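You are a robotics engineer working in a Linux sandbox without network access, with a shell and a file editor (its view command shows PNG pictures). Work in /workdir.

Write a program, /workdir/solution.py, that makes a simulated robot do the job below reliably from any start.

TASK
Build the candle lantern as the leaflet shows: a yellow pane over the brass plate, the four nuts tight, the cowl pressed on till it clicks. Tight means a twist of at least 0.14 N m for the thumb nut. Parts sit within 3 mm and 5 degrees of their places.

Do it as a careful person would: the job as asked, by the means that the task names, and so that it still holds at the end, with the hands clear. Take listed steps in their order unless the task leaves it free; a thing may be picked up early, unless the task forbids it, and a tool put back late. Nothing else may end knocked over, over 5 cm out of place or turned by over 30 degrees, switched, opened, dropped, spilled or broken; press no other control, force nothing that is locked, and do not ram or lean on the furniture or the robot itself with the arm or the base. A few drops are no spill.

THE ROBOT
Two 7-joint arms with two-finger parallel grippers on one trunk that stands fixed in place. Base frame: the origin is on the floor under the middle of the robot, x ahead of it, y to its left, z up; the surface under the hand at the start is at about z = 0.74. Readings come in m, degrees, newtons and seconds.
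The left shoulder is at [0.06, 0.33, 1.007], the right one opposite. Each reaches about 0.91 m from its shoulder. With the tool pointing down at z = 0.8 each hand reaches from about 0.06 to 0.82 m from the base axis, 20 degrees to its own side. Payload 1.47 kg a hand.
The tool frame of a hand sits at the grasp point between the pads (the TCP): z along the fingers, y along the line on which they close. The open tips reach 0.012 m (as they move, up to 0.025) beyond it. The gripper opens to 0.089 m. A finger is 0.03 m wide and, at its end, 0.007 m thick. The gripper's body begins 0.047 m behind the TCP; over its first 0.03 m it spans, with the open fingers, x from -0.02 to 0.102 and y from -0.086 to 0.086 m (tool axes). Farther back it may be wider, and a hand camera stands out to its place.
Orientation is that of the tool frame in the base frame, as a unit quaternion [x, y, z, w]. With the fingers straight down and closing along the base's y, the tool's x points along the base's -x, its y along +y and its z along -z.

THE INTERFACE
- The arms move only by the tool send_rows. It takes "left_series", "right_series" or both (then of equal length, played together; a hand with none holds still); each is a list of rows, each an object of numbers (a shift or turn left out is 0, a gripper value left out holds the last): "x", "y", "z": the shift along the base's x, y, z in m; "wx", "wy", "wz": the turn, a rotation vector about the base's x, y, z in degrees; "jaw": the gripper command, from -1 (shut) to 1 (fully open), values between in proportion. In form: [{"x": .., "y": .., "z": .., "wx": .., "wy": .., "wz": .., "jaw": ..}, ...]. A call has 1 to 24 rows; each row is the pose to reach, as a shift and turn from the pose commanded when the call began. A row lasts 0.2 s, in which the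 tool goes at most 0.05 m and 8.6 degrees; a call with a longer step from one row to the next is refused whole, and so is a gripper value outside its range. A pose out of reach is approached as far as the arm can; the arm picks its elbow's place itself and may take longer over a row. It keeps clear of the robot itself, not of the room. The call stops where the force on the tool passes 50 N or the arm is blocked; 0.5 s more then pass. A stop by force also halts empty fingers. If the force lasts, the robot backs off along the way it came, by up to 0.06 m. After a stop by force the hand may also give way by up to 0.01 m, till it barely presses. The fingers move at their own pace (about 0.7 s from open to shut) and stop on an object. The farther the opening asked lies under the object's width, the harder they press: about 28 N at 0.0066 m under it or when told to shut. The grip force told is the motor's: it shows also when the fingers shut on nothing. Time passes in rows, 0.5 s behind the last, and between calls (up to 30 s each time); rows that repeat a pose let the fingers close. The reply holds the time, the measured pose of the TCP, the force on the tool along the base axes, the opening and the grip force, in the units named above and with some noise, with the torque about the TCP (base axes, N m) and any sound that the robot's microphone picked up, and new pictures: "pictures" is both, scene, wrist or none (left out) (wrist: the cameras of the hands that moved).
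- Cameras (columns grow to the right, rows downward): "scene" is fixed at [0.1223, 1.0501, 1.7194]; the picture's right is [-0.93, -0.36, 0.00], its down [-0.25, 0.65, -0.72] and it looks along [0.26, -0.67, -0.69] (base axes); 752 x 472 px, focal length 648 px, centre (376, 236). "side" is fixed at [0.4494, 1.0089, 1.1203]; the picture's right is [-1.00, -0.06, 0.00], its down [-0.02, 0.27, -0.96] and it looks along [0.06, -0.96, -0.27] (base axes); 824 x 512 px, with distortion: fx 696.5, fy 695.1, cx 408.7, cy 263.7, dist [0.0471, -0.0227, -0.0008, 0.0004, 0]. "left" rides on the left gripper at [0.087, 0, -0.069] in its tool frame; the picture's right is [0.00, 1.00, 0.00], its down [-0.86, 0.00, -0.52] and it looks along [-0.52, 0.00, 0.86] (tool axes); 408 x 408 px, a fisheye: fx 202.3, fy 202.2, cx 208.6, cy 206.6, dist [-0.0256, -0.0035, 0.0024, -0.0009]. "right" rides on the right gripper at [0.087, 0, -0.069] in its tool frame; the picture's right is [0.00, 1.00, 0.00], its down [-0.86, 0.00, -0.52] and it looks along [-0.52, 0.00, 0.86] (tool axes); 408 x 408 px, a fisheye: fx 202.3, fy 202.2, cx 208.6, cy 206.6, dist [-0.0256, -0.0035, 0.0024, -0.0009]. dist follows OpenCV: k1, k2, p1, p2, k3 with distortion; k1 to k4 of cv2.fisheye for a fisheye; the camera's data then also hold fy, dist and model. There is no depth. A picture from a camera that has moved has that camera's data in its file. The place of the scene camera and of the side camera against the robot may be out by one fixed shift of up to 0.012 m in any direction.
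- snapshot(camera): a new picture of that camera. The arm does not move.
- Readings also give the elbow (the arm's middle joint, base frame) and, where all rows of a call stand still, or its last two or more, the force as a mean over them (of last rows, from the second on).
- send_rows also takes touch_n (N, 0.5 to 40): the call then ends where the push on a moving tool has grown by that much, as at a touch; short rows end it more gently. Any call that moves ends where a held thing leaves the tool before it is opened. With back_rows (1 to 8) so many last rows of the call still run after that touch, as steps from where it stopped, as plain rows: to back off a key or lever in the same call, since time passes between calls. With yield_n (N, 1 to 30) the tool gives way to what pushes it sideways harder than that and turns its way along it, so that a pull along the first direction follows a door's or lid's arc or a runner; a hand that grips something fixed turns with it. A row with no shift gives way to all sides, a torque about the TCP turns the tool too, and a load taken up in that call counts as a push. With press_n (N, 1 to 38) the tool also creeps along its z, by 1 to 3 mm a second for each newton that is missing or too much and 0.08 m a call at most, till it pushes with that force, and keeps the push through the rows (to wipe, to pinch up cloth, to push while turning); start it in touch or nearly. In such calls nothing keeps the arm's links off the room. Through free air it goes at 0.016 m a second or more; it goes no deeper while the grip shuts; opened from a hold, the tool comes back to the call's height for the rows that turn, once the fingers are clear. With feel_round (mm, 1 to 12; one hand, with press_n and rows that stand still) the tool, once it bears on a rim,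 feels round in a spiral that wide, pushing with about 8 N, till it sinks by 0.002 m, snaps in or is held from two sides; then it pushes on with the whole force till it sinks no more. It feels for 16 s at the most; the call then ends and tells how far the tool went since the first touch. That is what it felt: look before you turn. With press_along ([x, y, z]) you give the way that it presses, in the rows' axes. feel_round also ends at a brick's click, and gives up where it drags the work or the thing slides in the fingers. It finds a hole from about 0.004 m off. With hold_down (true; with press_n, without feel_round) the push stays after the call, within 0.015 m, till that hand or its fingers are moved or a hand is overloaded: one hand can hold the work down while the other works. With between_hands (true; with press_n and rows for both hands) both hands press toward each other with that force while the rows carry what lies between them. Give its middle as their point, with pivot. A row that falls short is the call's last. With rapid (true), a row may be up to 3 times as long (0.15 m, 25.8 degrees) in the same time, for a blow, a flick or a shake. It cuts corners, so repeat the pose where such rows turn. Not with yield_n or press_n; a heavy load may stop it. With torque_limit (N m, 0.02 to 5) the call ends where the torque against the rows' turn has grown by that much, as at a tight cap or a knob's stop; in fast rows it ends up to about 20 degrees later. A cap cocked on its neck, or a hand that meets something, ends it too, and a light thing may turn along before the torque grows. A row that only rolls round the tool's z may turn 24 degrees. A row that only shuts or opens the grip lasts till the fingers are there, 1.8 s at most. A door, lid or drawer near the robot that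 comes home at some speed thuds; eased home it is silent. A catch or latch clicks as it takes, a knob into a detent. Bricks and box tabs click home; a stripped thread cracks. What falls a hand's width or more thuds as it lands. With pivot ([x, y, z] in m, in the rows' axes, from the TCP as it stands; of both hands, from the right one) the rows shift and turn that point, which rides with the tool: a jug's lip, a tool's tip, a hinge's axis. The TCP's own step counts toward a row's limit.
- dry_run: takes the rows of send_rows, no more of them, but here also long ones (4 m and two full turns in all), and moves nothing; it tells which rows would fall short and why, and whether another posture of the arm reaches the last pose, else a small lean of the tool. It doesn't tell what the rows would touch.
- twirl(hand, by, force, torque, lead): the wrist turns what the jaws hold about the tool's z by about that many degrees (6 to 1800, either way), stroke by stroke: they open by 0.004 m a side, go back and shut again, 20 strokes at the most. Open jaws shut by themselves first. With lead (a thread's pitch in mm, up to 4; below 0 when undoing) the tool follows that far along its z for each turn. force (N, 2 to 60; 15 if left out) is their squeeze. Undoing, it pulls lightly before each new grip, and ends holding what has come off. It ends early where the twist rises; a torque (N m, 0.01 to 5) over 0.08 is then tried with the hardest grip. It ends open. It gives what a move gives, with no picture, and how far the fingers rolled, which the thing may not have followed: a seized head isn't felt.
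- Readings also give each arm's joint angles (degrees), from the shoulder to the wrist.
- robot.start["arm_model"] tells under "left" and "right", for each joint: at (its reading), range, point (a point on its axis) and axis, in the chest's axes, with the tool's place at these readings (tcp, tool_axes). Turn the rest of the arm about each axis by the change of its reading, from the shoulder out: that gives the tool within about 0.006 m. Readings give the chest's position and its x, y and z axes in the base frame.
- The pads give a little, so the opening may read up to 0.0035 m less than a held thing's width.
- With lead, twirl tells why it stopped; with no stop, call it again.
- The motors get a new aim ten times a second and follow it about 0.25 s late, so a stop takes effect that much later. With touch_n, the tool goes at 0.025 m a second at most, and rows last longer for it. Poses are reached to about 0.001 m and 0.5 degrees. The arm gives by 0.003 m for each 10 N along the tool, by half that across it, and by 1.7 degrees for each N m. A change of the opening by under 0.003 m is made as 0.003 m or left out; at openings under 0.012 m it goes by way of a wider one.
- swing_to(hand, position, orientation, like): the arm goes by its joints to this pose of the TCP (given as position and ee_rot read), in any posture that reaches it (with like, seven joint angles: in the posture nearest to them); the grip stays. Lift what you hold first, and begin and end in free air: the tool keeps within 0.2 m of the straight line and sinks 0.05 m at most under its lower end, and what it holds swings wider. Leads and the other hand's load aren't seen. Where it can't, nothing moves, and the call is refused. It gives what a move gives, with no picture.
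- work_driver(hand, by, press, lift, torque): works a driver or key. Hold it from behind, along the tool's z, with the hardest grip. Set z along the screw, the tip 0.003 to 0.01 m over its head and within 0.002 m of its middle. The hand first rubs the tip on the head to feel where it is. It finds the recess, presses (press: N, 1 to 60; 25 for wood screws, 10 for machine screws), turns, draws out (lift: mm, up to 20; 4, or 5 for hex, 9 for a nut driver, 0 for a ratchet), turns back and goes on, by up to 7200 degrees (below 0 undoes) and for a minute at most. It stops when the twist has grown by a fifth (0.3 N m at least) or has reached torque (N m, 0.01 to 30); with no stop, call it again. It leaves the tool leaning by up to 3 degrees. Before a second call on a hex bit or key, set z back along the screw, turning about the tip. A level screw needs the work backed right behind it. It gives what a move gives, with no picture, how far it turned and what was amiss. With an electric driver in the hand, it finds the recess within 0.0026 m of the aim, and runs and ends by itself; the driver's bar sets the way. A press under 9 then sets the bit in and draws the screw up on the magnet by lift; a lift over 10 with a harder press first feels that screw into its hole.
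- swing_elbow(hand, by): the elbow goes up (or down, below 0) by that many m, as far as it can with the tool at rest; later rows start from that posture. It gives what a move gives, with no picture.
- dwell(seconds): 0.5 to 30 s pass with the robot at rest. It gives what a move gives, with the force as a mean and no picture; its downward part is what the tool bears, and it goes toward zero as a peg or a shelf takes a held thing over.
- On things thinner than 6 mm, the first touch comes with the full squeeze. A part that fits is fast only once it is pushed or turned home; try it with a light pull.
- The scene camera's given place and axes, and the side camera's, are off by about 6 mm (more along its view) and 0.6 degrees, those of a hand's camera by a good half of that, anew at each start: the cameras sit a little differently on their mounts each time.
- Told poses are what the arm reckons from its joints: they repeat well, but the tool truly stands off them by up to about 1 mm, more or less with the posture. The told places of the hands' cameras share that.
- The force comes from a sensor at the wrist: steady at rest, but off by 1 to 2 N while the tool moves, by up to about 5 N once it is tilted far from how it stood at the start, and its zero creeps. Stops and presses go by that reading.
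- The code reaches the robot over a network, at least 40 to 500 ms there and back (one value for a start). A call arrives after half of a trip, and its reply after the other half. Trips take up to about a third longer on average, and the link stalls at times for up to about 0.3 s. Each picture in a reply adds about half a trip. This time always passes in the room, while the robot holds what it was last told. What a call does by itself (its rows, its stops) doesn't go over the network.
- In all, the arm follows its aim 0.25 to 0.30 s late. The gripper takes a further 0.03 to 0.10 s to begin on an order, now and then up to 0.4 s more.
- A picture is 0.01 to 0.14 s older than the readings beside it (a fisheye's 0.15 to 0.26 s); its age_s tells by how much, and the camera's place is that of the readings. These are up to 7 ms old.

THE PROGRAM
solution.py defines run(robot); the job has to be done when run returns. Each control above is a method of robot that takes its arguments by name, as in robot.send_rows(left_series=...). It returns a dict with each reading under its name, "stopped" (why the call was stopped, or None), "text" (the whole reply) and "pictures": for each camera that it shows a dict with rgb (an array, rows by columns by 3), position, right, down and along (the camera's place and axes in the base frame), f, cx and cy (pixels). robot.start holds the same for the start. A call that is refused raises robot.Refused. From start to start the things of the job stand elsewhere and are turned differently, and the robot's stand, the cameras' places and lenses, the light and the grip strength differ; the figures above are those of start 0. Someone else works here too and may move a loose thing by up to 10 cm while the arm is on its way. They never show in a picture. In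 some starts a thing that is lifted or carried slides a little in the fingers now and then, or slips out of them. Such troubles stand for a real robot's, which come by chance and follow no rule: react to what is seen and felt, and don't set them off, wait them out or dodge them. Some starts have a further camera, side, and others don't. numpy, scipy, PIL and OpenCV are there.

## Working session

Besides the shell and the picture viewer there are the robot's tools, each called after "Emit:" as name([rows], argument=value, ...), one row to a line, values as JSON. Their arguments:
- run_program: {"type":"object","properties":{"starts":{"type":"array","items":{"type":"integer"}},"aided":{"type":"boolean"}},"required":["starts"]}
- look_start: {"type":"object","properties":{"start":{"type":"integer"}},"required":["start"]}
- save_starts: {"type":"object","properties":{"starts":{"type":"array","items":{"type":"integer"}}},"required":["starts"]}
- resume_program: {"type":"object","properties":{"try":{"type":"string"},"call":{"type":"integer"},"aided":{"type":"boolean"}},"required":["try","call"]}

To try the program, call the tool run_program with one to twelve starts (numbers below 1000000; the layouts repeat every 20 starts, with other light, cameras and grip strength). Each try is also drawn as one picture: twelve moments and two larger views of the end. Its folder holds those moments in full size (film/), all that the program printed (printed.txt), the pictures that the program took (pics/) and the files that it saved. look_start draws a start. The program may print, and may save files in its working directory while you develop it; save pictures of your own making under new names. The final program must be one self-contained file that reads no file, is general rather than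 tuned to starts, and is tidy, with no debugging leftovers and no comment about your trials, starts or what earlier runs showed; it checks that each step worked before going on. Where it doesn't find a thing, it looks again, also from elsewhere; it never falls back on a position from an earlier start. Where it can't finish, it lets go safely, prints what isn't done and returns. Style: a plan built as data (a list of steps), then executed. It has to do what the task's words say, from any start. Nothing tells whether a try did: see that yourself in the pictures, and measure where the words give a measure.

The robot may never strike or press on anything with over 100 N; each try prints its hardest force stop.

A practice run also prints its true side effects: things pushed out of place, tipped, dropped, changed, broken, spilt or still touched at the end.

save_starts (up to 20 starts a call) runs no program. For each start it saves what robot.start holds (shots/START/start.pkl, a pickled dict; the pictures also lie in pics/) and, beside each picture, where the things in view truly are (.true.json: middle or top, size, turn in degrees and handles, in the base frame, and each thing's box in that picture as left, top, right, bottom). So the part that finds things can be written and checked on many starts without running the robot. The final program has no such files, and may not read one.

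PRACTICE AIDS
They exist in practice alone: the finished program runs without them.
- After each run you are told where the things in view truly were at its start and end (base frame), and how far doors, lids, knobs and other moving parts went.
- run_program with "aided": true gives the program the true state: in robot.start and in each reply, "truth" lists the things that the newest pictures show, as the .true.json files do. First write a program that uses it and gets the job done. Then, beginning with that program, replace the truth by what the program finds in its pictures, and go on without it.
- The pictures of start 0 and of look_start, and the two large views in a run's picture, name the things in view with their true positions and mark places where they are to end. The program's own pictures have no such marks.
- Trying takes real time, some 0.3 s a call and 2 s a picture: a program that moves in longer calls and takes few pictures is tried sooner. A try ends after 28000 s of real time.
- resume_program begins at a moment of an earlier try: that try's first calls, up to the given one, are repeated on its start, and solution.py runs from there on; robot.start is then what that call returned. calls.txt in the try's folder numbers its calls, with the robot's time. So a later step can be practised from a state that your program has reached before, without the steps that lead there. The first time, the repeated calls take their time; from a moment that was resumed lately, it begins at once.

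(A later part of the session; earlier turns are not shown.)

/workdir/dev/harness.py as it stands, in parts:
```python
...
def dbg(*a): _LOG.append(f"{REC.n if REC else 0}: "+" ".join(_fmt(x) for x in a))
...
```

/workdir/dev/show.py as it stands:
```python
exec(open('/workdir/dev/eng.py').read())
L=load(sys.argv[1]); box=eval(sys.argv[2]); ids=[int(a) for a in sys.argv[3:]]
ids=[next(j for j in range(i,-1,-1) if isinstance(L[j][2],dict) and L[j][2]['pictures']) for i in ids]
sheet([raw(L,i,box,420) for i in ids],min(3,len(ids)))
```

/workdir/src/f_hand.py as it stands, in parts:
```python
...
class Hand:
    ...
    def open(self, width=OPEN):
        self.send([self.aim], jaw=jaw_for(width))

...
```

Emit:
run_program(starts=[40,41,42,43])

```text
start 40: the program ran to its end; ended at 683 s after 324 calls; force stops 0; side effects: none; picture: runs/014_start40/film.png
truly, at the start (base frame, m): lantern base middle [0.506, 0.211, 0.802], turned -80.0 degrees; candle dish middle [0.318, 0.106, 0.748], turned 151.0 degrees; stub candle middle [0.363, 0.032, 0.762], turned 137.0 degrees; grooved post middle [0.336, 0.442, 0.795], turned -72.0 degrees; yellow pane middle [0.452, 0.389, 0.791], turned -94.0 degrees; grooved post middle [0.352, 0.395, 0.795], turned 108.0 degrees; teal pane middle [0.487, 0.387, 0.791], turned -94.0 degrees; grooved post middle [0.367, 0.347, 0.795], turned 18.0 degrees; yellow pane middle [0.557, 0.382, 0.791], turned -94.0 degrees; grooved post middle [0.383, 0.3, 0.795], turned -72.0 degrees; teal pane middle [0.522, 0.384, 0.791], turned -94.0 degrees; top frame middle [0.596, -0.027, 0.745], turned -164.0 degrees; copper hood middle [0.346, -0.211, 0.765], turned 93.0 degrees; thumb nut middle [0.564, -0.146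, 0.747], turned 83.0 degrees; thumb nut middle [0.56, -0.218, 0.747], turned -64.0 degrees; thumb nut middle [0.451, 0.039, 0.747], turned -175.0 degrees
truly, at the end (base frame, m): lantern base middle [0.507, 0.209, 0.802], turned -79.0 degrees; candle dish middle [0.508, 0.209, 0.761], turned -168.0 degrees; stub candle middle [0.508, 0.209, 0.779], turned 178.0 degrees; grooved post middle [0.544, 0.263, 0.798], turned -170.0 degrees; yellow pane middle [0.553, 0.218, 0.799], turned 101.0 degrees; grooved post middle [0.562, 0.173, 0.798], turned 101.0 degrees; teal pane middle [0.487, 0.387, 0.791], turned -94.0 degrees; grooved post middle [0.471, 0.156, 0.798], turned 12.0 degrees; yellow pane middle [0.462, 0.201, 0.799], turned 101.0 degrees; grooved post middle [0.454, 0.246, 0.798], turned -79.0 degrees; teal pane middle [0.522, 0.384, 0.791], turned -94.0 degrees; top frame middle [0.596, -0.027, 0.745], turned -164.0 degrees; copper hood middle [0.346, -0.211, 0.765], turned 93.0 degrees; thumb nut middle [0.564, -0.146, 0.747], turned 83.0 degrees; thumb nut middle [0.56, -0.218, 0.747], turned -64.0 degrees; thumb nut middle [0.451, 0.039, 0.747], turned -175.0 degrees
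trouble: the teal pane is not where it was
trouble: the teal pane is not where it was
trouble: the teal pane is not where it was
trouble: the teal pane is not where it was
trouble: the teal pane is not where it was
Stopped, as the teal pane is not where it was. Not done: teal pane 1 into its grooves
SLID 0 hops 17 calls 324 real 351 cpu 41

start 41: the program ran to its end; ended at 327 s after 135 calls; force stops 0; side effects: lantern base on the floor; picture: runs/014_start41/film.png
truly, at the start (base frame, m): lantern base middle [0.718, 0.059, 0.802], turned -64.0 degrees; candle dish middle [0.495, 0.025, 0.748], turned 112.0 degrees; stub candle middle [0.672, -0.319, 0.762], turned -106.0 degrees; grooved post middle [0.472, 0.363, 0.795], turned -79.0 degrees; yellow pane middle [0.604, 0.236, 0.791], turned -103.0 degrees; grooved post middle [0.482, 0.314, 0.795], turned 101.0 degrees; teal pane middle [0.638, 0.227, 0.791], turned -103.0 degrees; grooved post middle [0.492, 0.265, 0.795], turned 11.0 degrees; yellow pane middle [0.706, 0.211, 0.791], turned -103.0 degrees; grooved post middle [0.502, 0.216, 0.795], turned -79.0 degrees; teal pane middle [0.672, 0.219, 0.791], turned -103.0 degrees; top frame middle [0.665, -0.138, 0.745], turned -67.0 degrees; copper hood middle [0.487, -0.335, 0.765], turned -110.0 degrees; thumb nut middle [0.474, -0.204, 0.747], turned -60.0 degrees; thumb nut middle [0.534, -0.122, 0.747], turned 23.0 degrees; thumb nut middle [0.428, 0.153, 0.747], turned -54.0 degrees
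truly, at the end (base frame, m): lantern base middle [0.424, 0.138, 0.062], turned 54.0 degrees; candle dish middle [0.345, 0.105, 0.019], turned 160.0 degrees; stub candle middle [0.672, -0.319, 0.762], turned -106.0 degrees; grooved post middle [0.472, 0.363, 0.795], turned -79.0 degrees; yellow pane middle [0.604, 0.236, 0.791], turned -103.0 degrees; grooved post middle [0.482, 0.314, 0.795], turned 101.0 degrees; teal pane middle [0.638, 0.227, 0.791], turned -103.0 degrees; grooved post middle [0.492, 0.265, 0.795], turned 11.0 degrees; yellow pane middle [0.706, 0.211, 0.791], turned -103.0 degrees; grooved post middle [0.502, 0.216, 0.795], turned -79.0 degrees; teal pane middle [0.672, 0.219, 0.791], turned -103.0 degrees; top frame middle [0.665, -0.138, 0.745], turned -67.0 degrees; copper hood middle [0.487, -0.335, 0.765], turned -110.0 degrees; thumb nut middle [0.474, -0.204, 0.747], turned -60.0 degrees; thumb nut middle [0.534, -0.122, 0.747], turned 23.0 degrees; thumb nut middle [0.428, 0.153, 0.747], turned -54.0 degrees
trouble: the lantern is not to be found
trouble: the lantern is not to be found
trouble: the dish is not where it was
Stopped, as the lantern is not to be found. Not done: the dish into the recess
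SLID 0 hops 0 calls 135 real 167 cpu 21

start 42: the program ran to its end; ended at 1979 s after 901 calls; force stops 0; side effects: lantern nut is still touched; picture: runs/014_start42/film.png
truly, at the start (base frame, m): lantern base middle [0.457, 0.171, 0.802], turned 81.0 degrees; candle dish middle [0.316, 0.041, 0.748], turned -37.0 degrees; stub candle middle [0.433, -0.208, 0.762], turned 33.0 degrees; grooved post middle [0.288, 0.472, 0.795], turned -80.0 degrees; yellow pane middle [0.47, 0.319, 0.791], turned -53.0 degrees; grooved post middle [0.297, 0.422, 0.795], turned 100.0 degrees; teal pane middle [0.498, 0.34, 0.791], turned -53.0 degrees; grooved post middle [0.306, 0.373, 0.795], turned 10.0 degrees; yellow pane middle [0.554, 0.382, 0.791], turned -53.0 degrees; grooved post middle [0.315, 0.324, 0.795], turned -80.0 degrees; teal pane middle [0.526, 0.361, 0.791], turned -53.0 degrees; top frame middle [0.474, -0.03, 0.745], turned 10.0 degrees; copper hood middle [0.33, -0.319, 0.765], turned -51.0 degrees; thumb nut middle [0.28, -0.02, 0.747], turned -104.0 degrees; thumb nut middle [0.338, -0.142, 0.747], turned -121.0 degrees; thumb nut middle [0.64, -0.146, 0.747], turned 141.0 degrees
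truly, at the end (base frame, m): lantern base middle [0.495, 0.175, 0.802], turned 32.0 degrees; candle dish middle [0.495, 0.174, 0.761], turned -87.0 degrees; stub candle middle [0.495, 0.174, 0.779], turned 65.0 degrees; grooved post middle [0.481, 0.112, 0.798], turned 32.0 degrees; yellow pane middle [0.521, 0.136, 0.799], turned -148.0 degrees; grooved post middle [0.559, 0.161, 0.798], turned 122.0 degrees; teal pane middle [0.456, 0.15, 0.799], turned -58.0 degrees; grooved post middle [0.509, 0.239, 0.798], turned -147.0 degrees; yellow pane middle [0.47, 0.214, 0.799], turned -148.0 degrees; grooved post middle [0.431, 0.19, 0.798], turned -58.0 degrees; teal pane middle [0.534, 0.201, 0.799], turned -57.0 degrees; top frame middle [0.495, 0.175, 0.848], turned 33.0 degrees; copper hood middle [0.33, -0.319, 0.765], turned -51.0 degrees; thumb nut middle [0.36, 0.56, 1.028], turned -141.0 degrees; thumb nut middle [0.509, 0.239, 0.86], turned -148.0 degrees; thumb nut middle [0.501, 0.021, 0.747], turned 138.0 degrees
trouble: the post does not go in
trouble: the post slipped out of the fingers
trouble: the nut does not get tight
trouble: the nut does not go in
trouble: the nut does not go in
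trouble: the nut does not go in
trouble: the nut does not go in
Stopped, as the nut does not go in. Not done: nut 2 tight
SLID 6 hops 89 calls 901 real 1194 cpu 79

start 43: the program ran to its end; ended at 1594 s after 635 calls; force stops 0; side effects: none; picture: runs/014_start43/film.png
truly, at the start (base frame, m): lantern base middle [0.595, 0.031, 0.802], turned 121.0 degrees; candle dish middle [0.368, -0.044, 0.748], turned 125.0 degrees; stub candle middle [0.431, -0.122, 0.762], turned -28.0 degrees; grooved post middle [0.366, 0.27, 0.795], turned -76.0 degrees; yellow pane middle [0.482, 0.219, 0.791], turned -101.0 degrees; grooved post middle [0.379, 0.221, 0.795], turned 104.0 degrees; teal pane middle [0.516, 0.212, 0.791], turned -101.0 degrees; grooved post middle [0.391, 0.173, 0.795], turned 14.0 degrees; yellow pane middle [0.585, 0.198, 0.791], turned -101.0 degrees; grooved post middle [0.403, 0.124, 0.795], turned -76.0 degrees; teal pane middle [0.55, 0.205, 0.791], turned -101.0 degrees; top frame middle [0.55, -0.235, 0.745], turned -78.0 degrees; copper hood middle [0.345, -0.371, 0.765], turned -43.0 degrees; thumb nut middle [0.327, 0.023, 0.747], turned 42.0 degrees; thumb nut middle [0.366, -0.242, 0.747], turned -111.0 degrees; thumb nut middle [0.597, -0.108, 0.747], turned 150.0 degrees
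truly, at the end (base frame, m): lantern base middle [0.596, -0.135, 0.802], turned -102.0 degrees; candle dish middle [0.595, -0.134, 0.761], turned -96.0 degrees; stub candle middle [0.595, -0.134, 0.779], turned 111.0 degrees; grooved post middle [0.56, -0.079, 0.798], turned -102.0 degrees; yellow pane middle [0.55, -0.125, 0.799], turned 78.0 degrees; grooved post middle [0.65, -0.099, 0.798], turned 168.0 degrees; teal pane middle [0.587, -0.18, 0.799], turned 168.0 degrees; grooved post middle [0.631, -0.189, 0.798], turned 77.0 degrees; yellow pane middle [0.641, -0.144, 0.799], turned 78.0 degrees; grooved post middle [0.541, -0.17, 0.798], turned -12.0 degrees; teal pane middle [0.605, -0.089, 0.799], turned 168.0 degrees; top frame middle [0.596, -0.135, 0.848], turned 77.0 degrees; copper hood middle [0.345, -0.371, 0.765], turned -43.0 degrees; thumb nut middle [0.48, -0.241, 0.747], turned -155.0 degrees; thumb nut middle [0.631, -0.189, 0.86], turned 23.0 degrees; thumb nut middle [0.664, 0.047, 0.747], turned 114.0 degrees
trouble: the frame is not where it was
trouble: the nut does not get tight
trouble: the nut slipped out of the fingers
trouble: the nut does not get tight
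trouble: the nut does not go in
trouble: the nut is not where it was
Stopped, as the nut is not where it was. Not done: nut 1 tight
SLID 6 hops 55 calls 635 real 1077 cpu 67
```

```bash
cd /workdir && cut -c1-230 runs/014_start40/dbg.txt | head -150
```

```text
20: recognise base 0.80
20: recognise frame 0.91
20: recognise hood 0.84
20: recognise candle 0.89
20: recognise post 0.70 0.73 0.75 0.74 0.52x 0.54x
20: recognise teal pane 0.40 0.40 0.26x 0.28x 0.23x 0.18x 0.10x 0.18x
20: recognise yellow pane 0.52 0.33x 0.50x 0.32x 0.19x 0.18x 0.16x 0.09x
20: recognise dish 0.59
20: recognise cowl 0.66
20: recognise nut 0.59 0.69 0.57 0.60
20: mounts [ 5.04  1.    1.87 -0.09  0.08  0.18] [ 2.47  2.35 -6.    0.16 -0.04 -0.03]
30: recognise yellow pane 0.48x 0.17x 0.24x 0.24x 0.05x 0.02x 0.01x 0.01x
38: recognise yellow pane 0.61
38: grooves [ 2.18 -1.72  2.16  6.07]
38: grooves [ 7.06  2.6  -2.06  2.4 ]
38: grooves [ 2.21 -2.02  2.15  6.37]
38: grooves [ 2.9   8.25  3.32 -2.04]
38: plate [-0.15 -1.03  3.21 -1.46]
38: KEEP 0
38: STEP the dish into the recess left 2.878
41: sight [dish [318.04 106.2  740.01] yaw -0.50 n [0.   0.02] sup 0.71/92] 1 [0.2  0.63 0.02]
44: sight [dish [317.81 105.82 740.37] yaw -0.50 n [0. 0.] sup 0.79/302] 0.99 [-0.22 -0.38  0.36]
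47: shut 0.0449 [-0.4  0.4  0.2]
51: held  0 [ 0.02  0.26 -0.54] [dish [-0.18  0.26 29.29] yaw 135.00 n [ 0.2  -0.01] sup 0.70/190] [6.7 7.9 8.3 6.  4.2 3.9 3.4 3.1 3. ]
51: lantern [base [506.41 210.53 740.61] yaw 100.22 n [-0.14 -0.11] sup 0.89/631] 0.88
51: error [  -0.62   -0.18 -138.18] [-0.04 -0.21 -0.34]
54: held  0 [ 0.06  0.31 -0.66] [dish [-0.14  0.31 29.17] yaw 135.00 n [0.26 0.01] sup 0.85/191] [6.6 9.6 9.9 7.2 4.7 4.3 3.7 3.4 3.3]
54: lantern [base [506.48 210.17 741.04] yaw 100.14 n [-0.23 -0.06] sup 0.74/1642] 0.73
54: error [ 0.42 -0.56 -8.35] [-0.16 -0.39 -0.44]
58: settled 4 0.3268 [0.26 0.16 0.16]
59: lowered, short -0.4469 [-0.1 -0.2  0.5] [0.01 0.02 0.02] True
63: lantern [base [507.03 210.05 740.98] yaw 100.47 n [-0.15 -0.09] sup 0.73/817] 0.74
63: confirm [dish [506.81 209.9  754.06] yaw 40.47 n [-0.14 -0.1 ] sup 0.82/88] 0.98 [-0.23  0.02  0.08  0.    0.   -0.  ]
63: KEEP 1
63: STEP the candle into the dish left 2.345
65: sight [candle [363.01  32.29 739.8 ] yaw -0.50 n [-0.02 -0.01] sup 1.00/89] 0.9 [ 0.11 -0.18  0.09]
68: sight [candle [363.11  32.15 740.16] yaw -0.50 n [-0.03 -0.01] sup 1.00/222] 0.92 [ 0.1  -0.14  0.36]
71: shut 0.0372 [-0.1 -0.3  1. ]
75: held  -2 [ 0.27  0.3  -0.99] [candle [ 0.02  0.3  40.25] yaw 150.00 n [-0.01  0.01] sup 1.00/89] [ 7.6 10.3  9.9  7.3  6.6  6.   5.2  4.9  4.4  4.   3.7  3.3  2.9  2.7  2.5  2.   1.9  1.9  1.8  1.6  1.5]
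75: lantern [base [506.68 210.83 740.96] yaw 100.25 n [-0.1  -0.15] sup 0.89/629] 0.88
75: error [  -0.91    0.56 -134.9 ] [ 0.2   0.05 -0.3 ]
78: held  -2 [-0.03  0.22 -0.58] [candle [-0.27  0.22 40.66] yaw 150.00 n [0.   0.01] sup 0.87/83] [5.7 8.6 8.4 6.  5.  4.6 4.4 4.2 4.7 4.6 4.5 4.4 4.2 4.1 4.  3.8 3.6 3.5 3.5 3.4 3.4]
78: lantern [base [506.67 210.48 741.23] yaw 100.27 n [-0.11 -0.13] sup 0.85/1428] 0.82
78: error [  1.05  -0.56 -18.08] [-0.22 -0.24 -0.27]
80: settled 2 0.2147 [-0.1  -0.11  0.07]
81: lowered, short 0.3826 [ 0.2 -0.3  0.8] [0.   0.02 0.01] True
85: lantern [base [506.6  210.5  741.03] yaw 100.34 n [-0.08 -0.08] sup 0.83/750] 0.84
85: confirm [candle [507.09 210.5  756.98] yaw 40.34 n [-0.08 -0.08] sup 0.82/40] 0.97 [ 0.41 -0.31 -0.05  0.    0.   -0.  ]
85: KEEP 2
85: STEP post 1 over its rod left 1.676
87: sight [post [383.02 300.11 750.1 ] yaw -71.89 n [-0.03 -0.04] sup 0.95/123] 0.89 [ 0.03 -0.3  -0.13]
90: sight [post [383.07 300.05 750.12] yaw -71.49 n [-0.1  -0.03] sup 0.98/281] 0.9 [ 0.05 -0.06  0.02]
90: grooves [ 8.65  2.63 -2.33  3.7 ]
93: shut 0.02 [0.4 0.2 0.3]
97: held  0 [-0.32  0.36 -0.52] [post [-0.63  0.36 76.86] yaw -179.97 n [0.05 0.06] sup 1.00/124] [ 7.2 13.  13.4  8.4  8.1  7.   6.2  6.4  5.9  5.3  5.7  5.9  5.7  5.3  5.1  4.7  4.6  4.2  4.2  4.2  4.1  3.9  3.7  3.4  3.3  3.2  
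97: lantern [base [506.69 209.92 740.88] yaw 100.80 n [-0.01 -0.09] sup 0.84/608] 0.84
97: error [   0.19   -0.77 -139.67] [-0.01  0.46  0.58]
100: held  0 [-0.37  0.29 -0.49] [post [-0.68  0.29 76.89] yaw 179.99 n [0.06 0.09] sup 0.95/115] [ 6.2 11.7 12.   7.4  7.5  6.9  6.3  6.5  6.2  5.6  5.3  5.2  4.7  4.5  4.3  4.2  4.2  3.7  3.6  3.3  3.   2.8  2.7  2.3  2.2  2.4  
100: lantern [base [506.61 209.96 740.66] yaw 100.91 n [-0.01 -0.09] sup 0.84/1224] 0.85
100: error [  -0.45   -0.24 -116.85] [-0.19 -0.22  0.16]
102: settled 2 0.1609 [-0.12 -0.1   0.22]
103: lowered, short 109.6 [0.4 0.5 0.7] [0.04 0.01 0.01] True
109: settled 5 0.1523 [-0.2  -0.19  0.22]
110: lowered, short 109.8 [0.  0.1 0.7] [0.01 0.05 0.01] True
116: settled 5 0.1476 [-0.2  -0.19  0.22]
118: lowered, short 0.05063 [0.4 0.2 1. ] [-0.04  0.09  0.01] True
122: lantern [base [506.11 209.18 740.79] yaw 100.85 n [-0.05 -0.03] sup 0.91/662] 0.89
122: confirm [post [452.63 245.81 753.72] yaw -79.60 n [-0.    0.07] sup 0.88/67] 0.96 [-0.04  0.38 -0.05 -0.07 -0.09 -0.45]
122: KEEP 3
122: STEP post 2 over its rod left 1.663
124: sight [post [367.05 347.72 749.8 ] yaw 18.02 n [-0.02 -0.03] sup 1.00/118] 0.91 [ 0.01 -0.05 -0.18]
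127: sight [post [367.1  347.63 749.94] yaw 18.31 n [-0.07 -0.02] sup 1.00/264] 0.93 [ 0.05 -0.09  0.14]
127: grooves [ 7.3   2.52 -2.5   2.28]
130: shut 0.02 [0.6 0.4 0.3]
134: held  -2 [-0.35  0.3  -0.5 ] [post [-0.48  0.3  76.96] yaw 89.88 n [-0.09  0.15] sup 1.00/73] [ 6.6 12.  11.9  7.8  7.9  8.2  7.3  7.5  6.6  6.1  6.2  6.7  5.4  5.2  5.1  4.9  4.6  4.3  4.1  3.9  3.8  3.6  3.8  3.5  3.3  2.9 
134: lantern [base [506.38 209.28 740.64] yaw 100.82 n [-0.1  -0.03] sup 0.86/449] 0.87
134: error [   0.56   -0.36 -140.54] [ 0.34  0.14 -0.28]
137: held  -2 [-0.36  0.31 -0.5 ] [post [-0.49  0.31 76.96] yaw 89.90 n [-0.09  0.13] sup 1.00/61] [ 6.9 12.  11.8  7.7  8.1  7.9  7.3  7.2  6.4  5.9  6.1  6.8  5.5  4.9  4.7  4.5  4.2  4.2  4.2  4.   3.8  3.7  3.8  3.8  3.5  3.3 
137: lantern [base [506.59 209.46 740.37] yaw 100.91 n [-0.15  0.01] sup 0.89/878] 0.88
137: error [   0.4    -0.12 -115.89] [-0.14 -0.17 -0.18]
143: settled 6 0.325 [-0.12 -0.02 -0.07]
144: lowered, short 3.386 [ 0.6 -0.1  0.5] [0.   0.09 0.01] True
147: settled 2 0.1425 [-0.12 -0.02 -0.07]
148: lowered, short 3.386 [ 0.6 -0.4  0.6] [0.05 0.08 0.  ] True
151: settled 2 0.2739 [-0.03 -0.1  -0.07]
152: lowered, short 3.286 [ 0.6 -0.1  0.2] [ 0.02  0.08 -0.01] True
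157: settled 4 0.3456 [ 0.03  0.15 -0.13]
158: lowered, short 0.4863 [0.1 0.3 0.4] [-0.03 -0.02  0.  ] True
162: lantern [base [506.7  209.58 740.42] yaw 101.42 n [-0.17  0.02] sup 0.94/446] 0.9
162: confirm [post [470.7  155.48 753.35] yaw 11.59 n [-0.17  0.09] sup 0.94/18] 0.98 [ 0.04  0.09  0.01 -0.06  0.02  0.16]
162: KEEP 4
162: STEP post 3 over its rod left 1.807
164: sight [post [351.63 395.43 749.71] yaw 107.55 n [-0.05 -0.08] sup 0.93/125] 0.91 [ 0.21  0.03 -0.33]
167: sight [post [351.55 395.37 749.68] yaw 107.46 n [-0.08 -0.08] sup 0.96/271] 0.92 [-0.09 -0.06 -0.03]
167: grooves [ 7.48  2.57 -2.61  2.3 ]
170: shut 0.02 [ 0.6 -0.2  0.2]
174: held  -2 [-0.67  0.25 -1.03] [post [-0.52  0.25 76.49] yaw 0.11 n [-0.17 -0.05] sup 1.00/78] [ 9.5 12.6  7.8  7.   7.7  7.1  7.3  7.   6.2  6.1  6.8  6.4  5.1  4.8  4.5  4.4  3.9  3.7  3.4  3.2  3.   2.9  2.8  2.7  2.4  2.2  
174: lantern [base [506.44 209.14 740.24] yaw 101.36 n [-0.24 -0.03] sup 0.81/286] 0.87
174: error [   0.19   -1.34 -139.73] [ 0.19 -0.06 -0.35]
177: held  -2 [-0.7   0.24 -1.04] [post [-0.54  0.24 76.48] yaw 0.08 n [-0.16 -0.04] sup 0.99/71] [ 9.1 12.4  7.5  7.3  7.5  7.   7.   6.4  5.5  5.7  6.2  5.9  4.6  4.5  4.1  4.   3.8  3.7  3.5  3.5  3.3  3.2  3.   2.8  2.7  2.7  
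177: lantern [base [506.61 209.18 740.36] yaw 101.46 n [-0.31 -0.03] sup 0.86/533] 0.89
177: error [   0.02    0.42 -115.58] [-0.1   0.34  0.21]
178: settled 1 0.2009 [-0.1   0.21  0.35]
180: lowered, short -0.2216 [0.4 0.2 0.9] [-0.04  0.06  0.  ] True
184: lantern [base [507.1  208.65 740.7 ] yaw 101.17 n [-0.27 -0.03] sup 0.94/209] 0.91
184: confirm [post [561.29 172.32 753.71] yaw 101.08 n [-0.18 -0.08] sup 0.98/51] 0.95 [-0.15 -0.19 -0.23  0.08 -0.07 -0.09]
184: KEEP 5
184: STEP post 4 over its rod left 1.378
186: sight [post [335.28 442.53 749.95] yaw -72.02 n [ 0.01 -0.04] sup 0.98/145] 0.84 [-0.12 -0.32 -0.18]
189: sight [post [335.48 442.18 750.14] yaw -71.88 n [-0.06 -0.06] sup 0.99/319] 0.87 [ 0.2  -0.35  0.18]
189: grooves [ 8.9   3.8  -2.27  2.83]
192: shut 0.02 [0.3 0.7 0.1]
196: held  -2 [-0.07 -0.02 -0.73] [post [ 0.33 -0.02 76.83] yaw -90.22 n [-0.37  0.29] sup 0.97/107] [ 7.5 13.1 12.4  8.5  7.8  7.9  6.7  6.8  6.5  6.4  6.8  7.1  6.3  6.   5.6  5.4  5.3  5.2  4.9  4.8  4.4  4.2  4.   3.8  3.5  3.
196: lantern [base [507.1  208.7  740.81] yaw 101.55 n [-0.31  0.05] sup 0.84/337] 0.88
196: error [   0.07    0.13 -139.58] [-0.06  0.62 -0.27]
199: held  -2 [-0.16  0.26 -0.71] [post [ 0.23  0.26 76.85] yaw -90.10 n [-0.32  0.19] sup 0.79/107] [ 6.3 11.6 10.8  7.5  7.   7.6  7.1  7.2  7.   6.6  6.4  6.3  5.1  5.   4.9  4.7  4.3  4.1  4.   3.9  3.8  3.6  3.3  3.1  3.   2.
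199: lantern [base [507.26 208.54 741.15] yaw 101.45 n [-0.38  0.05] sup 0.88/666] 0.91
199: error [   0.33   -0.56 -115.03] [ 0.19  0.   -0.27]
200: settled 1 0.09683 [ 0.13 -0.08 -0.11]
202: lowered, short 2.127 [0.6 0.3 0.2] [-0.05  0.07  0.  ] True
204: settled 1 0.1555 [ 0.13 -0.08 -0.11]
205: lowered, short 2.527 [0.6 0.1 0.3] [-0.01  0.06  0.01] True
210: settled 4 0.2266 [ 0.13 -0.08 -0.11]
211: lowered, short -0.6733 [ 0.8 -0.2  0.2] [0.04 0.16 0.  ] True
215: lantern [base [507.75 208.93 741.27] yaw 101.02 n [-0.29  0.07] sup 0.95/314] 0.94
215: confirm [post [544.19 262.94 754.27] yaw -168.80 n [-0.19  0.09] sup 0.88/88] 0.94 [-0.15 -0.02 -0.11  0.   -0.1   0.18]
215: KEEP 6
215: STEP yellow pane 1 into its grooves left 3.898
217: sight [yellow pane [452.28 388.89 748.19] yaw -93.92 n [-0.02  0.02] sup 0.83/105] 0.67 [-0.47 -0.61 -0.04]
220: sight [yellow pane [452.35 388.85 748.47] yaw -93.91 n [0.   0.02] sup 0.80/161] 0.87 [ 0.07 -0.04  0.27]
223: shut 0.0029 [0.1 0.  0.4]
227: held  2 [0.3  0.24 0.07] [yellow pane [ 0.86  0.24 74.7 ] yaw 0.13 n [-0.36  0.05] sup 0.80/187] [ 9.2 10.4 11.4 11.4 11.4 10.5  9.7  8.7  8.   7.7  7.6  7.2  6.9  6.7  6.5  6.3  6.1  5.6  5.4  5.2  5.   4.8  4.5  4.4  4.1  3
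227: lantern [base [507.97 208.92 741.02] yaw 101.07 n [-0.24 -0.01] sup 0.92/244] 0.92
227: error [   0.65    0.32 -136.91] [0.23 0.24 0.29]
230: held  0 [-0.08  0.25 -0.49] [yellow pane [ 0.49  0.25 74.14] yaw 0.05 n [-0.15  0.03] sup 0.79/191] [ 9.1 10.4 11.1 10.8 10.6 10.4 10.2  9.5  8.7  8.6  8.3  8.1  7.8  7.7  7.4  7.1  6.7  6.7  6.5  6.2  6.   6.1  6.1  6.2  6. 
230: lantern [base [507.79 208.82 740.7 ] yaw 100.99 n [-0.23 -0.13] sup 0.94/512] 0.94
230: error [ -0.38   0.02 -93.69] [ 0.05  0.24 -0.4 ]
238: settled 8 0.2973 [-0.07  0.13 -0.21]
239: lowered, short 87.39 [0.3 0.  0.8] [-0.02  0.04  0.01] True
241: settled 1 0.2277 [-0.07  0.13 -0.21]
242: lowered, short 0.3855 [0.8 0.2 0.5] [-0.04  0.09  0.02] True
246: lantern [base [507.81 209.28 740.8 ] yaw 101.02 n [-0.23 -0.11] sup 0.92/260] 0.91
246: confirm [yellow pane [552.75 217.92 756.91] yaw 101.59 n [-0.22 -0.12] sup 0.97/98] 0.96 [-0.09  0.17 -0.09  0.01 -0.    0.57]
246: KEEP 7
246: STEP yellow pane 2 into its grooves left 4.059
248: sight [yellow pane [556.98 382.13 747.7 ] yaw -93.82 n [ 0.08 -0.01] sup 0.86/103] 0.63 [-0.13 -0.63  0.02]
251: sight [yellow pane [557.07 382.07 747.99] yaw -93.90 n [ 0.11 -0.02] sup 0.79/155] 0.73 [ 0.1  -0.06  0.29]
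254: shut 0.0029 [0.4 0.1 0.2]
258: held  0 [-0.03  0.27 -0.5 ] [yellow pane [ 0.1   0.27 74.22] yaw 0.13 n [-0.14  0.05] sup 0.91/184] [ 8.4  9.8 10.3  9.9 10.   9.3  8.6  7.6  7.2  7.3  7.3  7.2  7.   6.7  6.4  6.2  5.9  5.6  5.4  5.2  4.9  4.7  4.6  4.5  4.4
258: lantern [base [507.61 209.38 740.77] yaw 101.19 n [-0.2 -0.1] sup 0.92/229] 0.92
```

View /workdir/runs/014_start41/film.png

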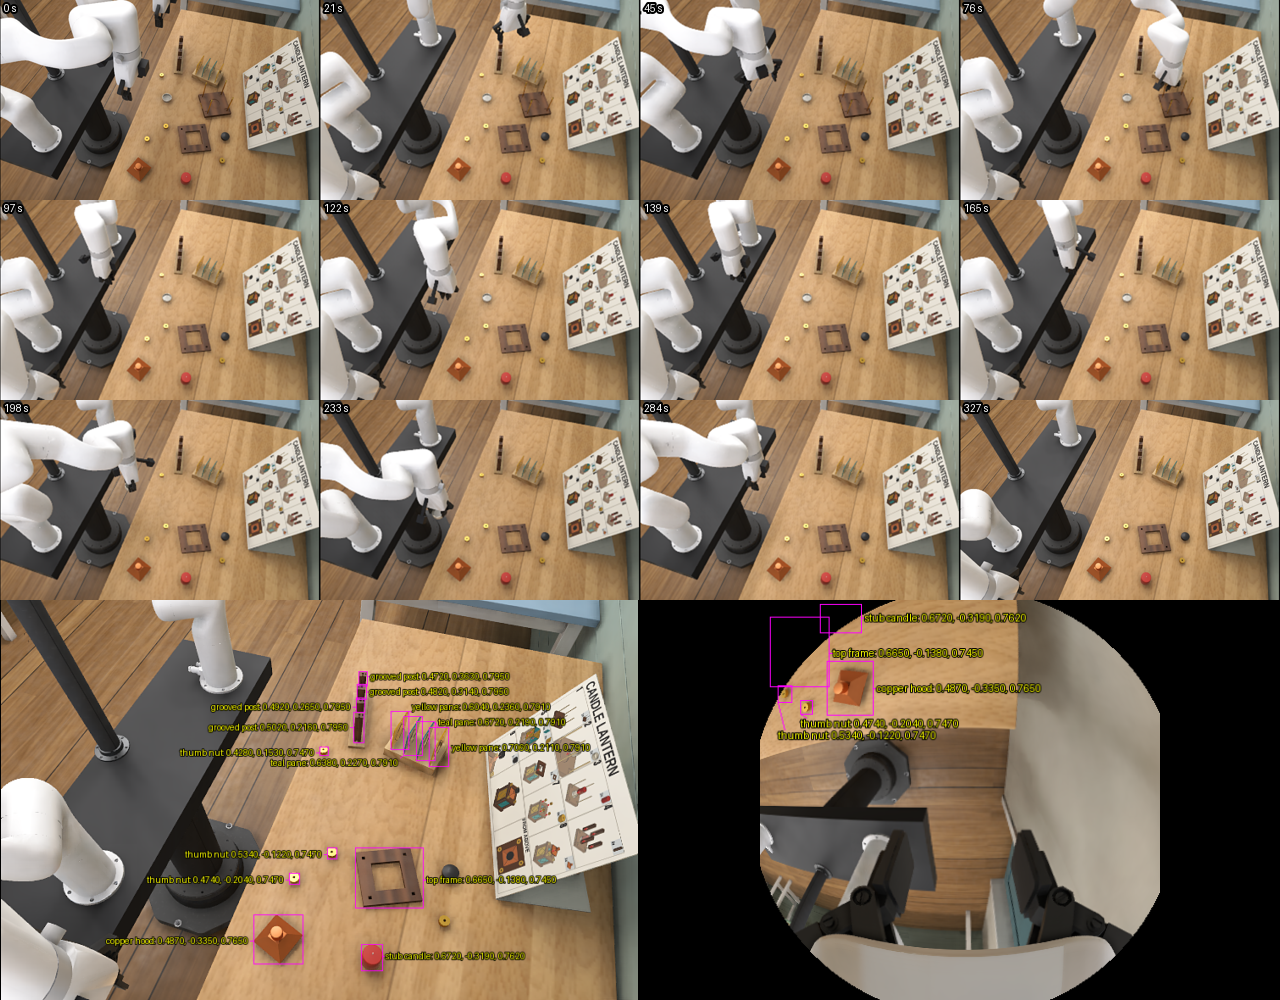

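```bash
cd /workdir && cat > dev/lg.sh <<'E'
#!/bin/bash
# lg.sh RUN PATTERN [from to]
awk -F: -v a=${3:-0} -v b=${4:-99999} '$1>=a && $1<=b' /workdir/runs/$1*/dbg.txt | grep -E "$2" | sed -E 's/\] \[[-0-9. ]{40,}\]$/]/; s/ +/ /g' | cut -c1-${W:-170}
E
chmod +x dev/lg.sh; dev/lg.sh 014_start40 . 270 999 | head -40; echo; dev/lg.sh 014_start41 . 20 80 | head -40
```

```text
272: settled 7 0.2368 [-0.04 -0.18 -0.04]
273: lowered, short 0.5061 [ 1. -0.2 0.4] [0.04 0.12 0.01] True
277: lantern [base [507.56 209.32 740.81] yaw 101.12 n [-0.2 -0.09] sup 0.92/280] 0.92
277: confirm [yellow pane [462.08 201.04 756.72] yaw 101.04 n [-0.19 -0.08] sup 0.99/94] 0.89 [ 0.65 0.16 0.08 0.01 0. -0.08]
277: KEEP 8
277: STEP teal pane 1 into its grooves left 3.586
279: sight [teal pane [522.44 384.47 748.03] yaw 86.10 n [ 0.03 -0.03] sup 0.92/105] 0.26 [-0.05 -0.52 0.01]
279: TROUBLE Moved the teal pane is not where it was
288: lantern [base [507.6 209.42 740.99] yaw 101.12 n [-0.07 -0.12] sup 0.94/552] 0.89
288: STEP teal pane 1 into its grooves left 3.671
290: sight [teal pane [522.5 384.22 748.29] yaw 86.22 n [ 0.01 -0.03] sup 0.88/108] 0.26 [-0.02 -0.4 0.03]
290: TROUBLE Moved the teal pane is not where it was
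299: lantern [base [507.48 209.46 741.13] yaw 101.09 n [ 0. -0.1] sup 0.93/554] 0.91
299: STEP teal pane 1 into its grooves left 3.591
301: sight [teal pane [522.27 384.58 748.44] yaw 86.09 n [ 0.01 -0.04] sup 0.92/109] 0.27 [-0.14 0.06 -0.01]
301: TROUBLE Moved the teal pane is not where it was
310: lantern [base [507.39 209.58 741.26] yaw 101.07 n [ 0.03 -0.07] sup 0.93/558] 0.91
310: STEP teal pane 1 into its grooves left 3.598
312: sight [teal pane [522.73 384.61 748.4 ] yaw 85.97 n [-0.01 -0.03] sup 0.89/105] 0.26 [ 0.27 -0.04 -0.11]
312: TROUBLE Moved the teal pane is not where it was
321: lantern [base [507.51 209.41 741.33] yaw 101.11 n [ 0.03 -0.08] sup 0.92/556] 0.91
321: STEP teal pane 1 into its grooves left 3.532
323: sight [teal pane [522.6 384.81 748.48] yaw 86.13 n [-0.02 -0.02] sup 0.93/110] 0.26 [ 0.12 0.37 -0.14]
323: TROUBLE Moved the teal pane is not where it was

20: recognise base 0.72
20: recognise frame 0.85
20: recognise hood 0.73
20: recognise candle 0.80
20: recognise post 0.67 0.67 0.63 0.63
20: recognise teal pane 0.40 0.26 0.26x 0.18x 0.20x 0.33x 0.18x 0.35x
20: recognise yellow pane 0.52 0.24 0.26x 0.25x 0.17x 0.32x 0.07x 0.15x
20: recognise dish 0.37 0.14x 0.10x 0.06x 0.21x 0.05x 0.21x 0.02x
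20: recognise cowl 0.54 0.16x 0.06x 0.09x 0.05x 0.05x 0.09x 0.05x
20: recognise nut 0.65 0.56 0.51 0.46
20: mounts [ 0.7 1.17 -5.38 0.05 -0.04 0.06] [ 2.15 1.03 5.04 -0.13 0.09 0.13]
20: grooves [ 0.16 -0.17 0.12 0.45]
20: grooves [ 0.46 0.18 -0.12 0.17]
20: grooves [ 0.5 0.1 -0.21 0.19]
20: grooves [ 0.23 -0.21 0.26 0.7 ]
20: RELAY base left 2.351 0 [ 0.36 -0.06]
23: sight [base [718.14 57.96 740.97] yaw 25.86 n [-0.04 -0.11] sup 0.79/656] 0.96 [-1.85 -0.51 0.79]
26: sight [base [718.35 57.96 741.53] yaw 25.78 n [-0.16 -0. ] sup 0.81/1373] 0.96 [ 0.21 -0. 0.56]
29: shut 0.0046 [ 0.1 -0.3 -0.1]
33: put down, short 1.061
35: heard thud
43: LANTERN LOST [ [357.24 -58.21 740. ] yaw 24.77 n [0. 0.] sup 0.05/1385]
61: LANTERN LOST [ [ 648.99 -146.53 739.78] yaw 24.51 n [ 0.09 -0.09] sup 0.21/837]
61: LANTERN LOST [ [ 665.99 -139.14 739.41] yaw 23.22 n [0.03 0.02] sup 0.39/853]
61: LANTERN LOST [ [ 632.38 -153.59 739.9 ] yaw 21.27 n [-0.01 -0.01] sup 0.12/902]
61: LANTERN LOST [ [ 635.16 -134.59 739.95] yaw 57.18 n [-0.01 -0.02] sup 0.10/949]
61: TROUBLE Trouble the lantern is not to be found
61: plate [-2.38 -1.44 -0.25 -2.08]
64: plate [-2.38 -1.44 -4.97 -2.08]
67: plate [-2.38 -6.07 -4.97 -2.08]
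70: plate [-2.38 -6.07 -4.97 -7.59]
70: KEEP 0
70: STEP the dish into the recess right 2.863
72: sight [dish [494.88 24.78 740.17] yaw -0.50 n [ 0.01 -0.01] sup 0.68/102] 1 [-1.22 0.28 0.15]
75: sight [dish [495.37 24.76 740.9 ] yaw -0.50 n [0.02 0. ] sup 0.73/318] 0.83 [ 0.49 -0.02 0.74]
78: shut 0.0456 [-0.2 0.1 -0.2]
```

```bash
cd /workdir && W=200 dev/lg.sh 014_start42 "STEP|lowered|SLID|TROUBLE|DROP|twirl|heard|RELAY|gone|LOST" | sed -E 's/lowered, short/L/' | awk '{ if ($2=="L") printf "%s %s %s%s%s | ", $1,$3,$4,$5,$6; else print "\n"$0}' | grep -v '^$'
```

```text
22: STEP the dish into the recess right 2.908
42: -0.4888 [0.30.0.5] | 
46: STEP the candle into the dish right 2.347
64: 0.1291 [0.50.30.5] | 
68: STEP post 1 over its rod left 1.71
88: 2.428 [0.3-0.2 | 91: 2.428 [-0.2-0.40. | 96: 2.528 [0.1-0.3 | 105: -0.6723 [0.-0.3 | 
109: STEP post 2 over its rod left 1.5
127: 101.5 [-0.20.-0.1] | 131: 101.2 [0.0.0.] | 135: 100.7 [0.-0.3 | 142: 100.2 [-0.2-0.2-0.1] | 145: 79.97 [-0.5-0.3-1.5] | 152: 99.87 [-0.6-0.10.2] | 155: 79.17 [-0.3-0.1-1.5] | 
158: held SLID -3 [-0.67 0.01 -5.46] [post [-0.58 0.01 71.84] yaw -179.94 n [ 1.78 -0.02] sup 0.82/113]
161: 105.8 [-0.6-0.10.1] | 166: 105.8 [-0.6-0.30.7] | 172: 105.8 [-0.1-0.30.6] | 178: 105.5 [-0.3-0.30.1] | 185: 105.5 [-0.2-0.40.2] | 191: 105.2 [0.-0.3 | 194: 87.97 [-0.4-0.1-1.3] | 
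197: held SLID -3 [ 0.01 0.06 -3.47] [post [ 0.1 0.06 73.83] yaw -179.96 n [ 0.4 -0.02] sup 0.66/118]
199: 88.8 [-0.10.3-1.4] | 204: 90.1 [-0.50.1-0.7] | 208: 89.3 [0.40.1 | 216: 90 [-0.3-0.3-0.8] | 222: 102.2 [-0.10.0.1] | 226: 89.1 [0.90.2 | 233: 103.5 [0.0.10.1] | 
235: TROUBLE Trouble the post does not go in
241: STEP post 2 over its rod right 1.227
264: 0.08162 [0.4-0.3 | 
268: STEP post 3 over its rod left 1.803
280: heard thud
280: DROP post stopped in row 4 (left hand): the held thing left the tool; the commanded pose is now the measured one 0 [0.32 0.42 0.97] ['heard: thud', 'stopped in row 4 (left hand): the held thing l
280: TROUBLE Dropped the post slipped out of the fingers
290: STEP post 3 over its rod left 5.877
309: 2.71 [0.3-0.1 | 316: 2.81 [0.-0.1 | 319: 2.81 [-0.20.0.7] | 323: 2.81 [0.0.0.9] | 327: 2.81 [0.20.0.1] | 333: 2.91 [0.2-0.1 | 338: 5.81 [0.1-0.1 | 345: 3.826 [0.10.0.6] | 350: 3.726 [0.2-0.1 | 356: 0.8262 [0.0.40.3] | 
360: STEP post 4 over its rod left 1.732
378: 0.1926 [0.1-0.1 | 
382: STEP yellow pane 1 into its grooves left 3.451
408: 0.758 [0.10.40.9] | 
412: STEP yellow pane 2 into its grooves left 4.482
431: 87.69 [-0.10.20.7] | 439: 87.49 [0.20.10.7] | 444: 87.59 [0.0.40.5] | 447: 87.29 [0.10.20.6] | 452: 87.19 [0.0.31. | 455: 87.49 [0.40.40.5] | 459: 87.59 [0.0.20.7] | 465: 0.2682 [-0.20.20.4] | 
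469: STEP teal pane 1 into its grooves left 3.502
493: 0.6608 [0.10.30.5] | 
497: STEP teal pane 2 into its grooves left 1.247
515: 0.2103 [0.20.50.4] | 
519: STEP the frame over the rods left 0.9891
542: 0.01355 [-0.20.61. | 
546: STEP nut 1 tight left 2.956
566: -0.3897 [0.40.60.1] | 
568: twirl ['fingers rolled: 1060.0', 'strokes: 7'] [418.8 221.2 882.8] 0.0317 [-0.07 0.03 0.04]
569: twirl ['fingers rolled: 1080.0', 'strokes: 7'] [417.6 222.7 880.1] 0.0317 [-0.05 0.05 0.02]
570: twirl ['fingers rolled: 44.0', 'strokes: 2', 'stopped: the twist at the wrist rose to the torque asked for'] [417.5 222.8 880.9] 0.0317 [-0.07 0.02 0.03]
573: LANTERN LOST [ [453.92 167.16 740.59] yaw 77.25 n [0.1 0.14] sup 0.30/606]
582: STEP nut 2 tight left 3.02
601: -0.628 [-0.10.10.4] | 
603: twirl ['fingers rolled: 1050.0', 'strokes: 7'] [482.8 110.2 884.4] 0.0328 [-0.1 0.01 0.03]
604: twirl ['fingers rolled: 1080.0', 'strokes: 7'] [482.8 109.7 881.6] 0.0335 [-0.07 -0.01 0.04]
605: twirl ['fingers rolled: 1080.0', 'strokes: 7'] [481.5 108.3 881. ] 0.032 [-0.11 0.05 0.04]
606: twirl ['fingers rolled: 538.0', 'strokes: 7'] [482.4 111.8 880.8] 0.0328 [-0.11 0.07 0.04]
606: TROUBLE Trouble the nut does not get tight
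607: STEP nut 2 tight right 2.72
620: LANTERN LOST [ [450.78 170.23 740.36] yaw 74.18 n [-0.04 -0.05] sup 0.09/601]
633: held SLID 3 [-0.46 0.5 4.11] [nut [-0.74 0.5 32.92] yaw -120.00 n [-0.34 0.01] sup 1.00/46]
636: held SLID 3 [-0.09 0.5 3.84] [nut [-0.38 0.5 32.65] yaw -120.00 n [-0.43 0.01] sup 0.93/30]
637: 9.311 [-0.40.50.4] | 643: 9.411 [-0.70.80.1] | 647: 9.311 [-0.50.6-0.1] | 
650: held SLID 3 [-0.12 0.52 3.89] [nut [-0.41 0.52 32.7 ] yaw -120.00 n [-0.45 0.01] sup 0.97/29]
652: 9.381 [-0.80.7-0.2] | 658: 9.081 [-0.40.7-0.1] | 669: 9.181 [-0.50.70. | 
672: held SLID 3 [-0.08 0.57 3.61] [nut [-0.36 0.57 32.43] yaw -120.00 n [-0.43 0.01] sup 0.96/28]
676: 9.49 [-0.60.6-0.1] | 680: 9.29 [-0.40.5-0.1] | 684: 9.39 [-0.50.6-0.2] | 
686: TROUBLE Trouble the nut does not go in
691: STEP nut 2 tight right 3.276
709: 9.05 [-0.70.30.2] | 714: 9.05 [-1.0.50.3] | 719: 8.85 [-0.80.70. | 724: 8.834 [-0.70.80.1] | 734: 9.034 [-0.60.80.2] | 740: 8.734 [-0.70.70. | 745: 8.932 [-0.50.90.4] | 751: 8.732 [-0.40.7-0.1] | 755: 8.832 [-0.70.60.1] | 
757: TROUBLE Trouble the nut does not go in
762: STEP nut 2 tight left 3.502
779: 9.129 [0.20.40.3] | 784: 8.929 [0.10.30.5] | 788: 8.929 [0.20.70.3] | 795: 8.768 [0.20.20.5] | 799: 8.768 [0.30.50.5] | 803: 8.868 [-0.30.60.5] | 812: 8.987 [0.30.50.6] | 816: 8.787 [-0.30.80.5] | 819: 8.887 [0.10.50.4] | 
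821: TROUBLE Trouble the nut does not go in
826: STEP nut 2 tight left 3.437
850: 8.793 [0.0.80.1] | 855: 8.793 [0.0.70.4] | 859: 8.693 [0.30.70.3] | 866: 8.571 [-0.10.80.2] | 870: 8.771 [-0.20.90.5] | 877: 8.871 [0.20.90.2] | 889: 8.885 [-0.20.50.3] | 893: 9.085 [-0.10.70.1] | 897: 8.885 [0.0.70.2] | 
899: TROUBLE Trouble the nut does not go in
```

```bash
cd /workdir && cat > dev/sum.py <<'E'
"""sum.py RUN [from to]: short account of a run"""
import sys,glob,re
a,b=(int(sys.argv[2]),int(sys.argv[3])) if len(sys.argv)>2 else (0,99999)
for d in sorted(glob.glob(f'/workdir/runs/{sys.argv[1]}*/')):
    out=['\n=== '+d.split('/')[-2]]
    for l in open(d+'dbg.txt'):
        if ': ' not in l: continue
        n,t=l.rstrip().split(': ',1)
        if not n.isdigit() or not a<=int(n)<=b: continue
        t=re.sub(' +',' ',t)
        if t.startswith('lowered'): out.append(f" {float(t.split()[2]):.1f}")
        elif t.startswith('STEP'): w=t.split(); out.append(f"\n{n} {' '.join(w[1:4])} {w[-2][0]} {float(w[-1]):.1f}:")
        elif t.startswith('held SLID'): out.append(f" <slid {t.split()[2]}>")
        elif re.match('TROUBLE|DROP|twirl|heard|RELAY|gone|LANTERN LOST|pressed|put down|NOTE',t): out.append(f" {{{n} {t[:150]}}}")
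    print(''.join(out))
E
python dev/sum.py 014_start43; python dev/show.py 014_start42 None 124 158 197 271 282 286
```

```text
=== 014_start43
26 the dish into l 2.9: -0.6
48 the candle into r 2.4: 0.2
70 post 1 over r 1.4: 109.3 109.3 1.9 2.0 -1.1
118 post 2 over r 1.3: 109.0 109.5 109.3 109.7 108.8 109.4 2.3 109.0 109.7 109.7 109.6 109.0 109.9 -0.4
209 post 3 over l 4.0: 2.1 1.5
238 post 4 over l 1.3: 108.4 109.3 2.2 2.2 2.4 2.2 2.2 2.0 2.0 1.9 2.0 2.0 2.1 -1.1
319 yellow pane 1 l 4.0: 0.0
346 yellow pane 2 l 3.9: <slid 20> <slid 20> 87.1 0.6
377 teal pane 1 l 3.9: 86.7 0.0
406 teal pane 2 l 2.5: 0.2
432 the frame over r 0.9: {438 TROUBLE Moved the frame is not where it was} {448 gone [frame [ 548.05 -231.44 739.95] yaw 14.94 n [-0.03 -0.04] sup 0.17/1175]}
448 the frame over r 0.9: 0.7
470 nut 1 tight l 2.7: -0.8 {491 twirl ['fingers rolled: 1040.0', 'strokes: 7'] [538.4 51.7 883.2] 0.0335 [ 0.03 -0.07 0.01]} {492 twirl ['fingers rolled: 1080.0', 'strokes: 7'] [537.8 51.6 878. ] 0.0335 [ 0.04 -0.08 0.01]} {493 twirl ['fingers rolled: 372.0', 'strokes: 7', 'stopped: it turns too hard, or the strokes slip, at about 0.18 N m'] [537.6 51.9 876.9] 0.0316 [ 0.01 -} {493 TROUBLE Trouble the nut does not get tight}
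494 nut 1 tight l 2.8: {504 DROP nut stopped in row 4 (left hand): the held thing left the tool; the commanded pose is now the measured one 0 [ 0.37 -0.14 0.92] ['stopped in row } {504 TROUBLE Dropped the nut slipped out of the fingers}
514 nut 1 tight l 2.8: {526 LANTERN LOST [ [600.48 31.35 740.53] yaw 117.10 n [-0.16 -0.14] sup 0.06/675]} -1.3 {549 twirl ['fingers rolled: 1170.0', 'strokes: 7'] [561.4 -75.6 881.9] 0.0316 [ 0.02 -0.06 0. ]} {550 twirl ['fingers rolled: 1051.0', 'strokes: 8'] [561. -76. 878.7] 0.0307 [ 0.03 -0.06 0. ]} {551 twirl ['fingers rolled: 920.0', 'strokes: 6'] [561. -78.7 876.9] 0.0325 [ 0.01 -0.07 0. ]} {552 twirl ['fingers rolled: 606.0', 'strokes: 8'] [561.7 -79. 876.5] 0.0316 [ 0.03 -0.1 -0.01]} {552 TROUBLE Trouble the nut does not get tight}
553 nut 1 tight r 2.8: {566 LANTERN LOST [ [546.15 -16.92 740.58] yaw -120.75 n [0.12 0.03] sup 0.05/592]} <slid 3> <slid 3> 8.5 8.6 8.6 <slid 3> 9.0 9.0 8.9 <slid 3> 8.9 8.8 8.7 {626 TROUBLE Trouble the nut does not go in} {630 put down, short -0.7369}
632 nut 1 tight r 2.9: {634 TROUBLE Moved the nut is not where it was}
```

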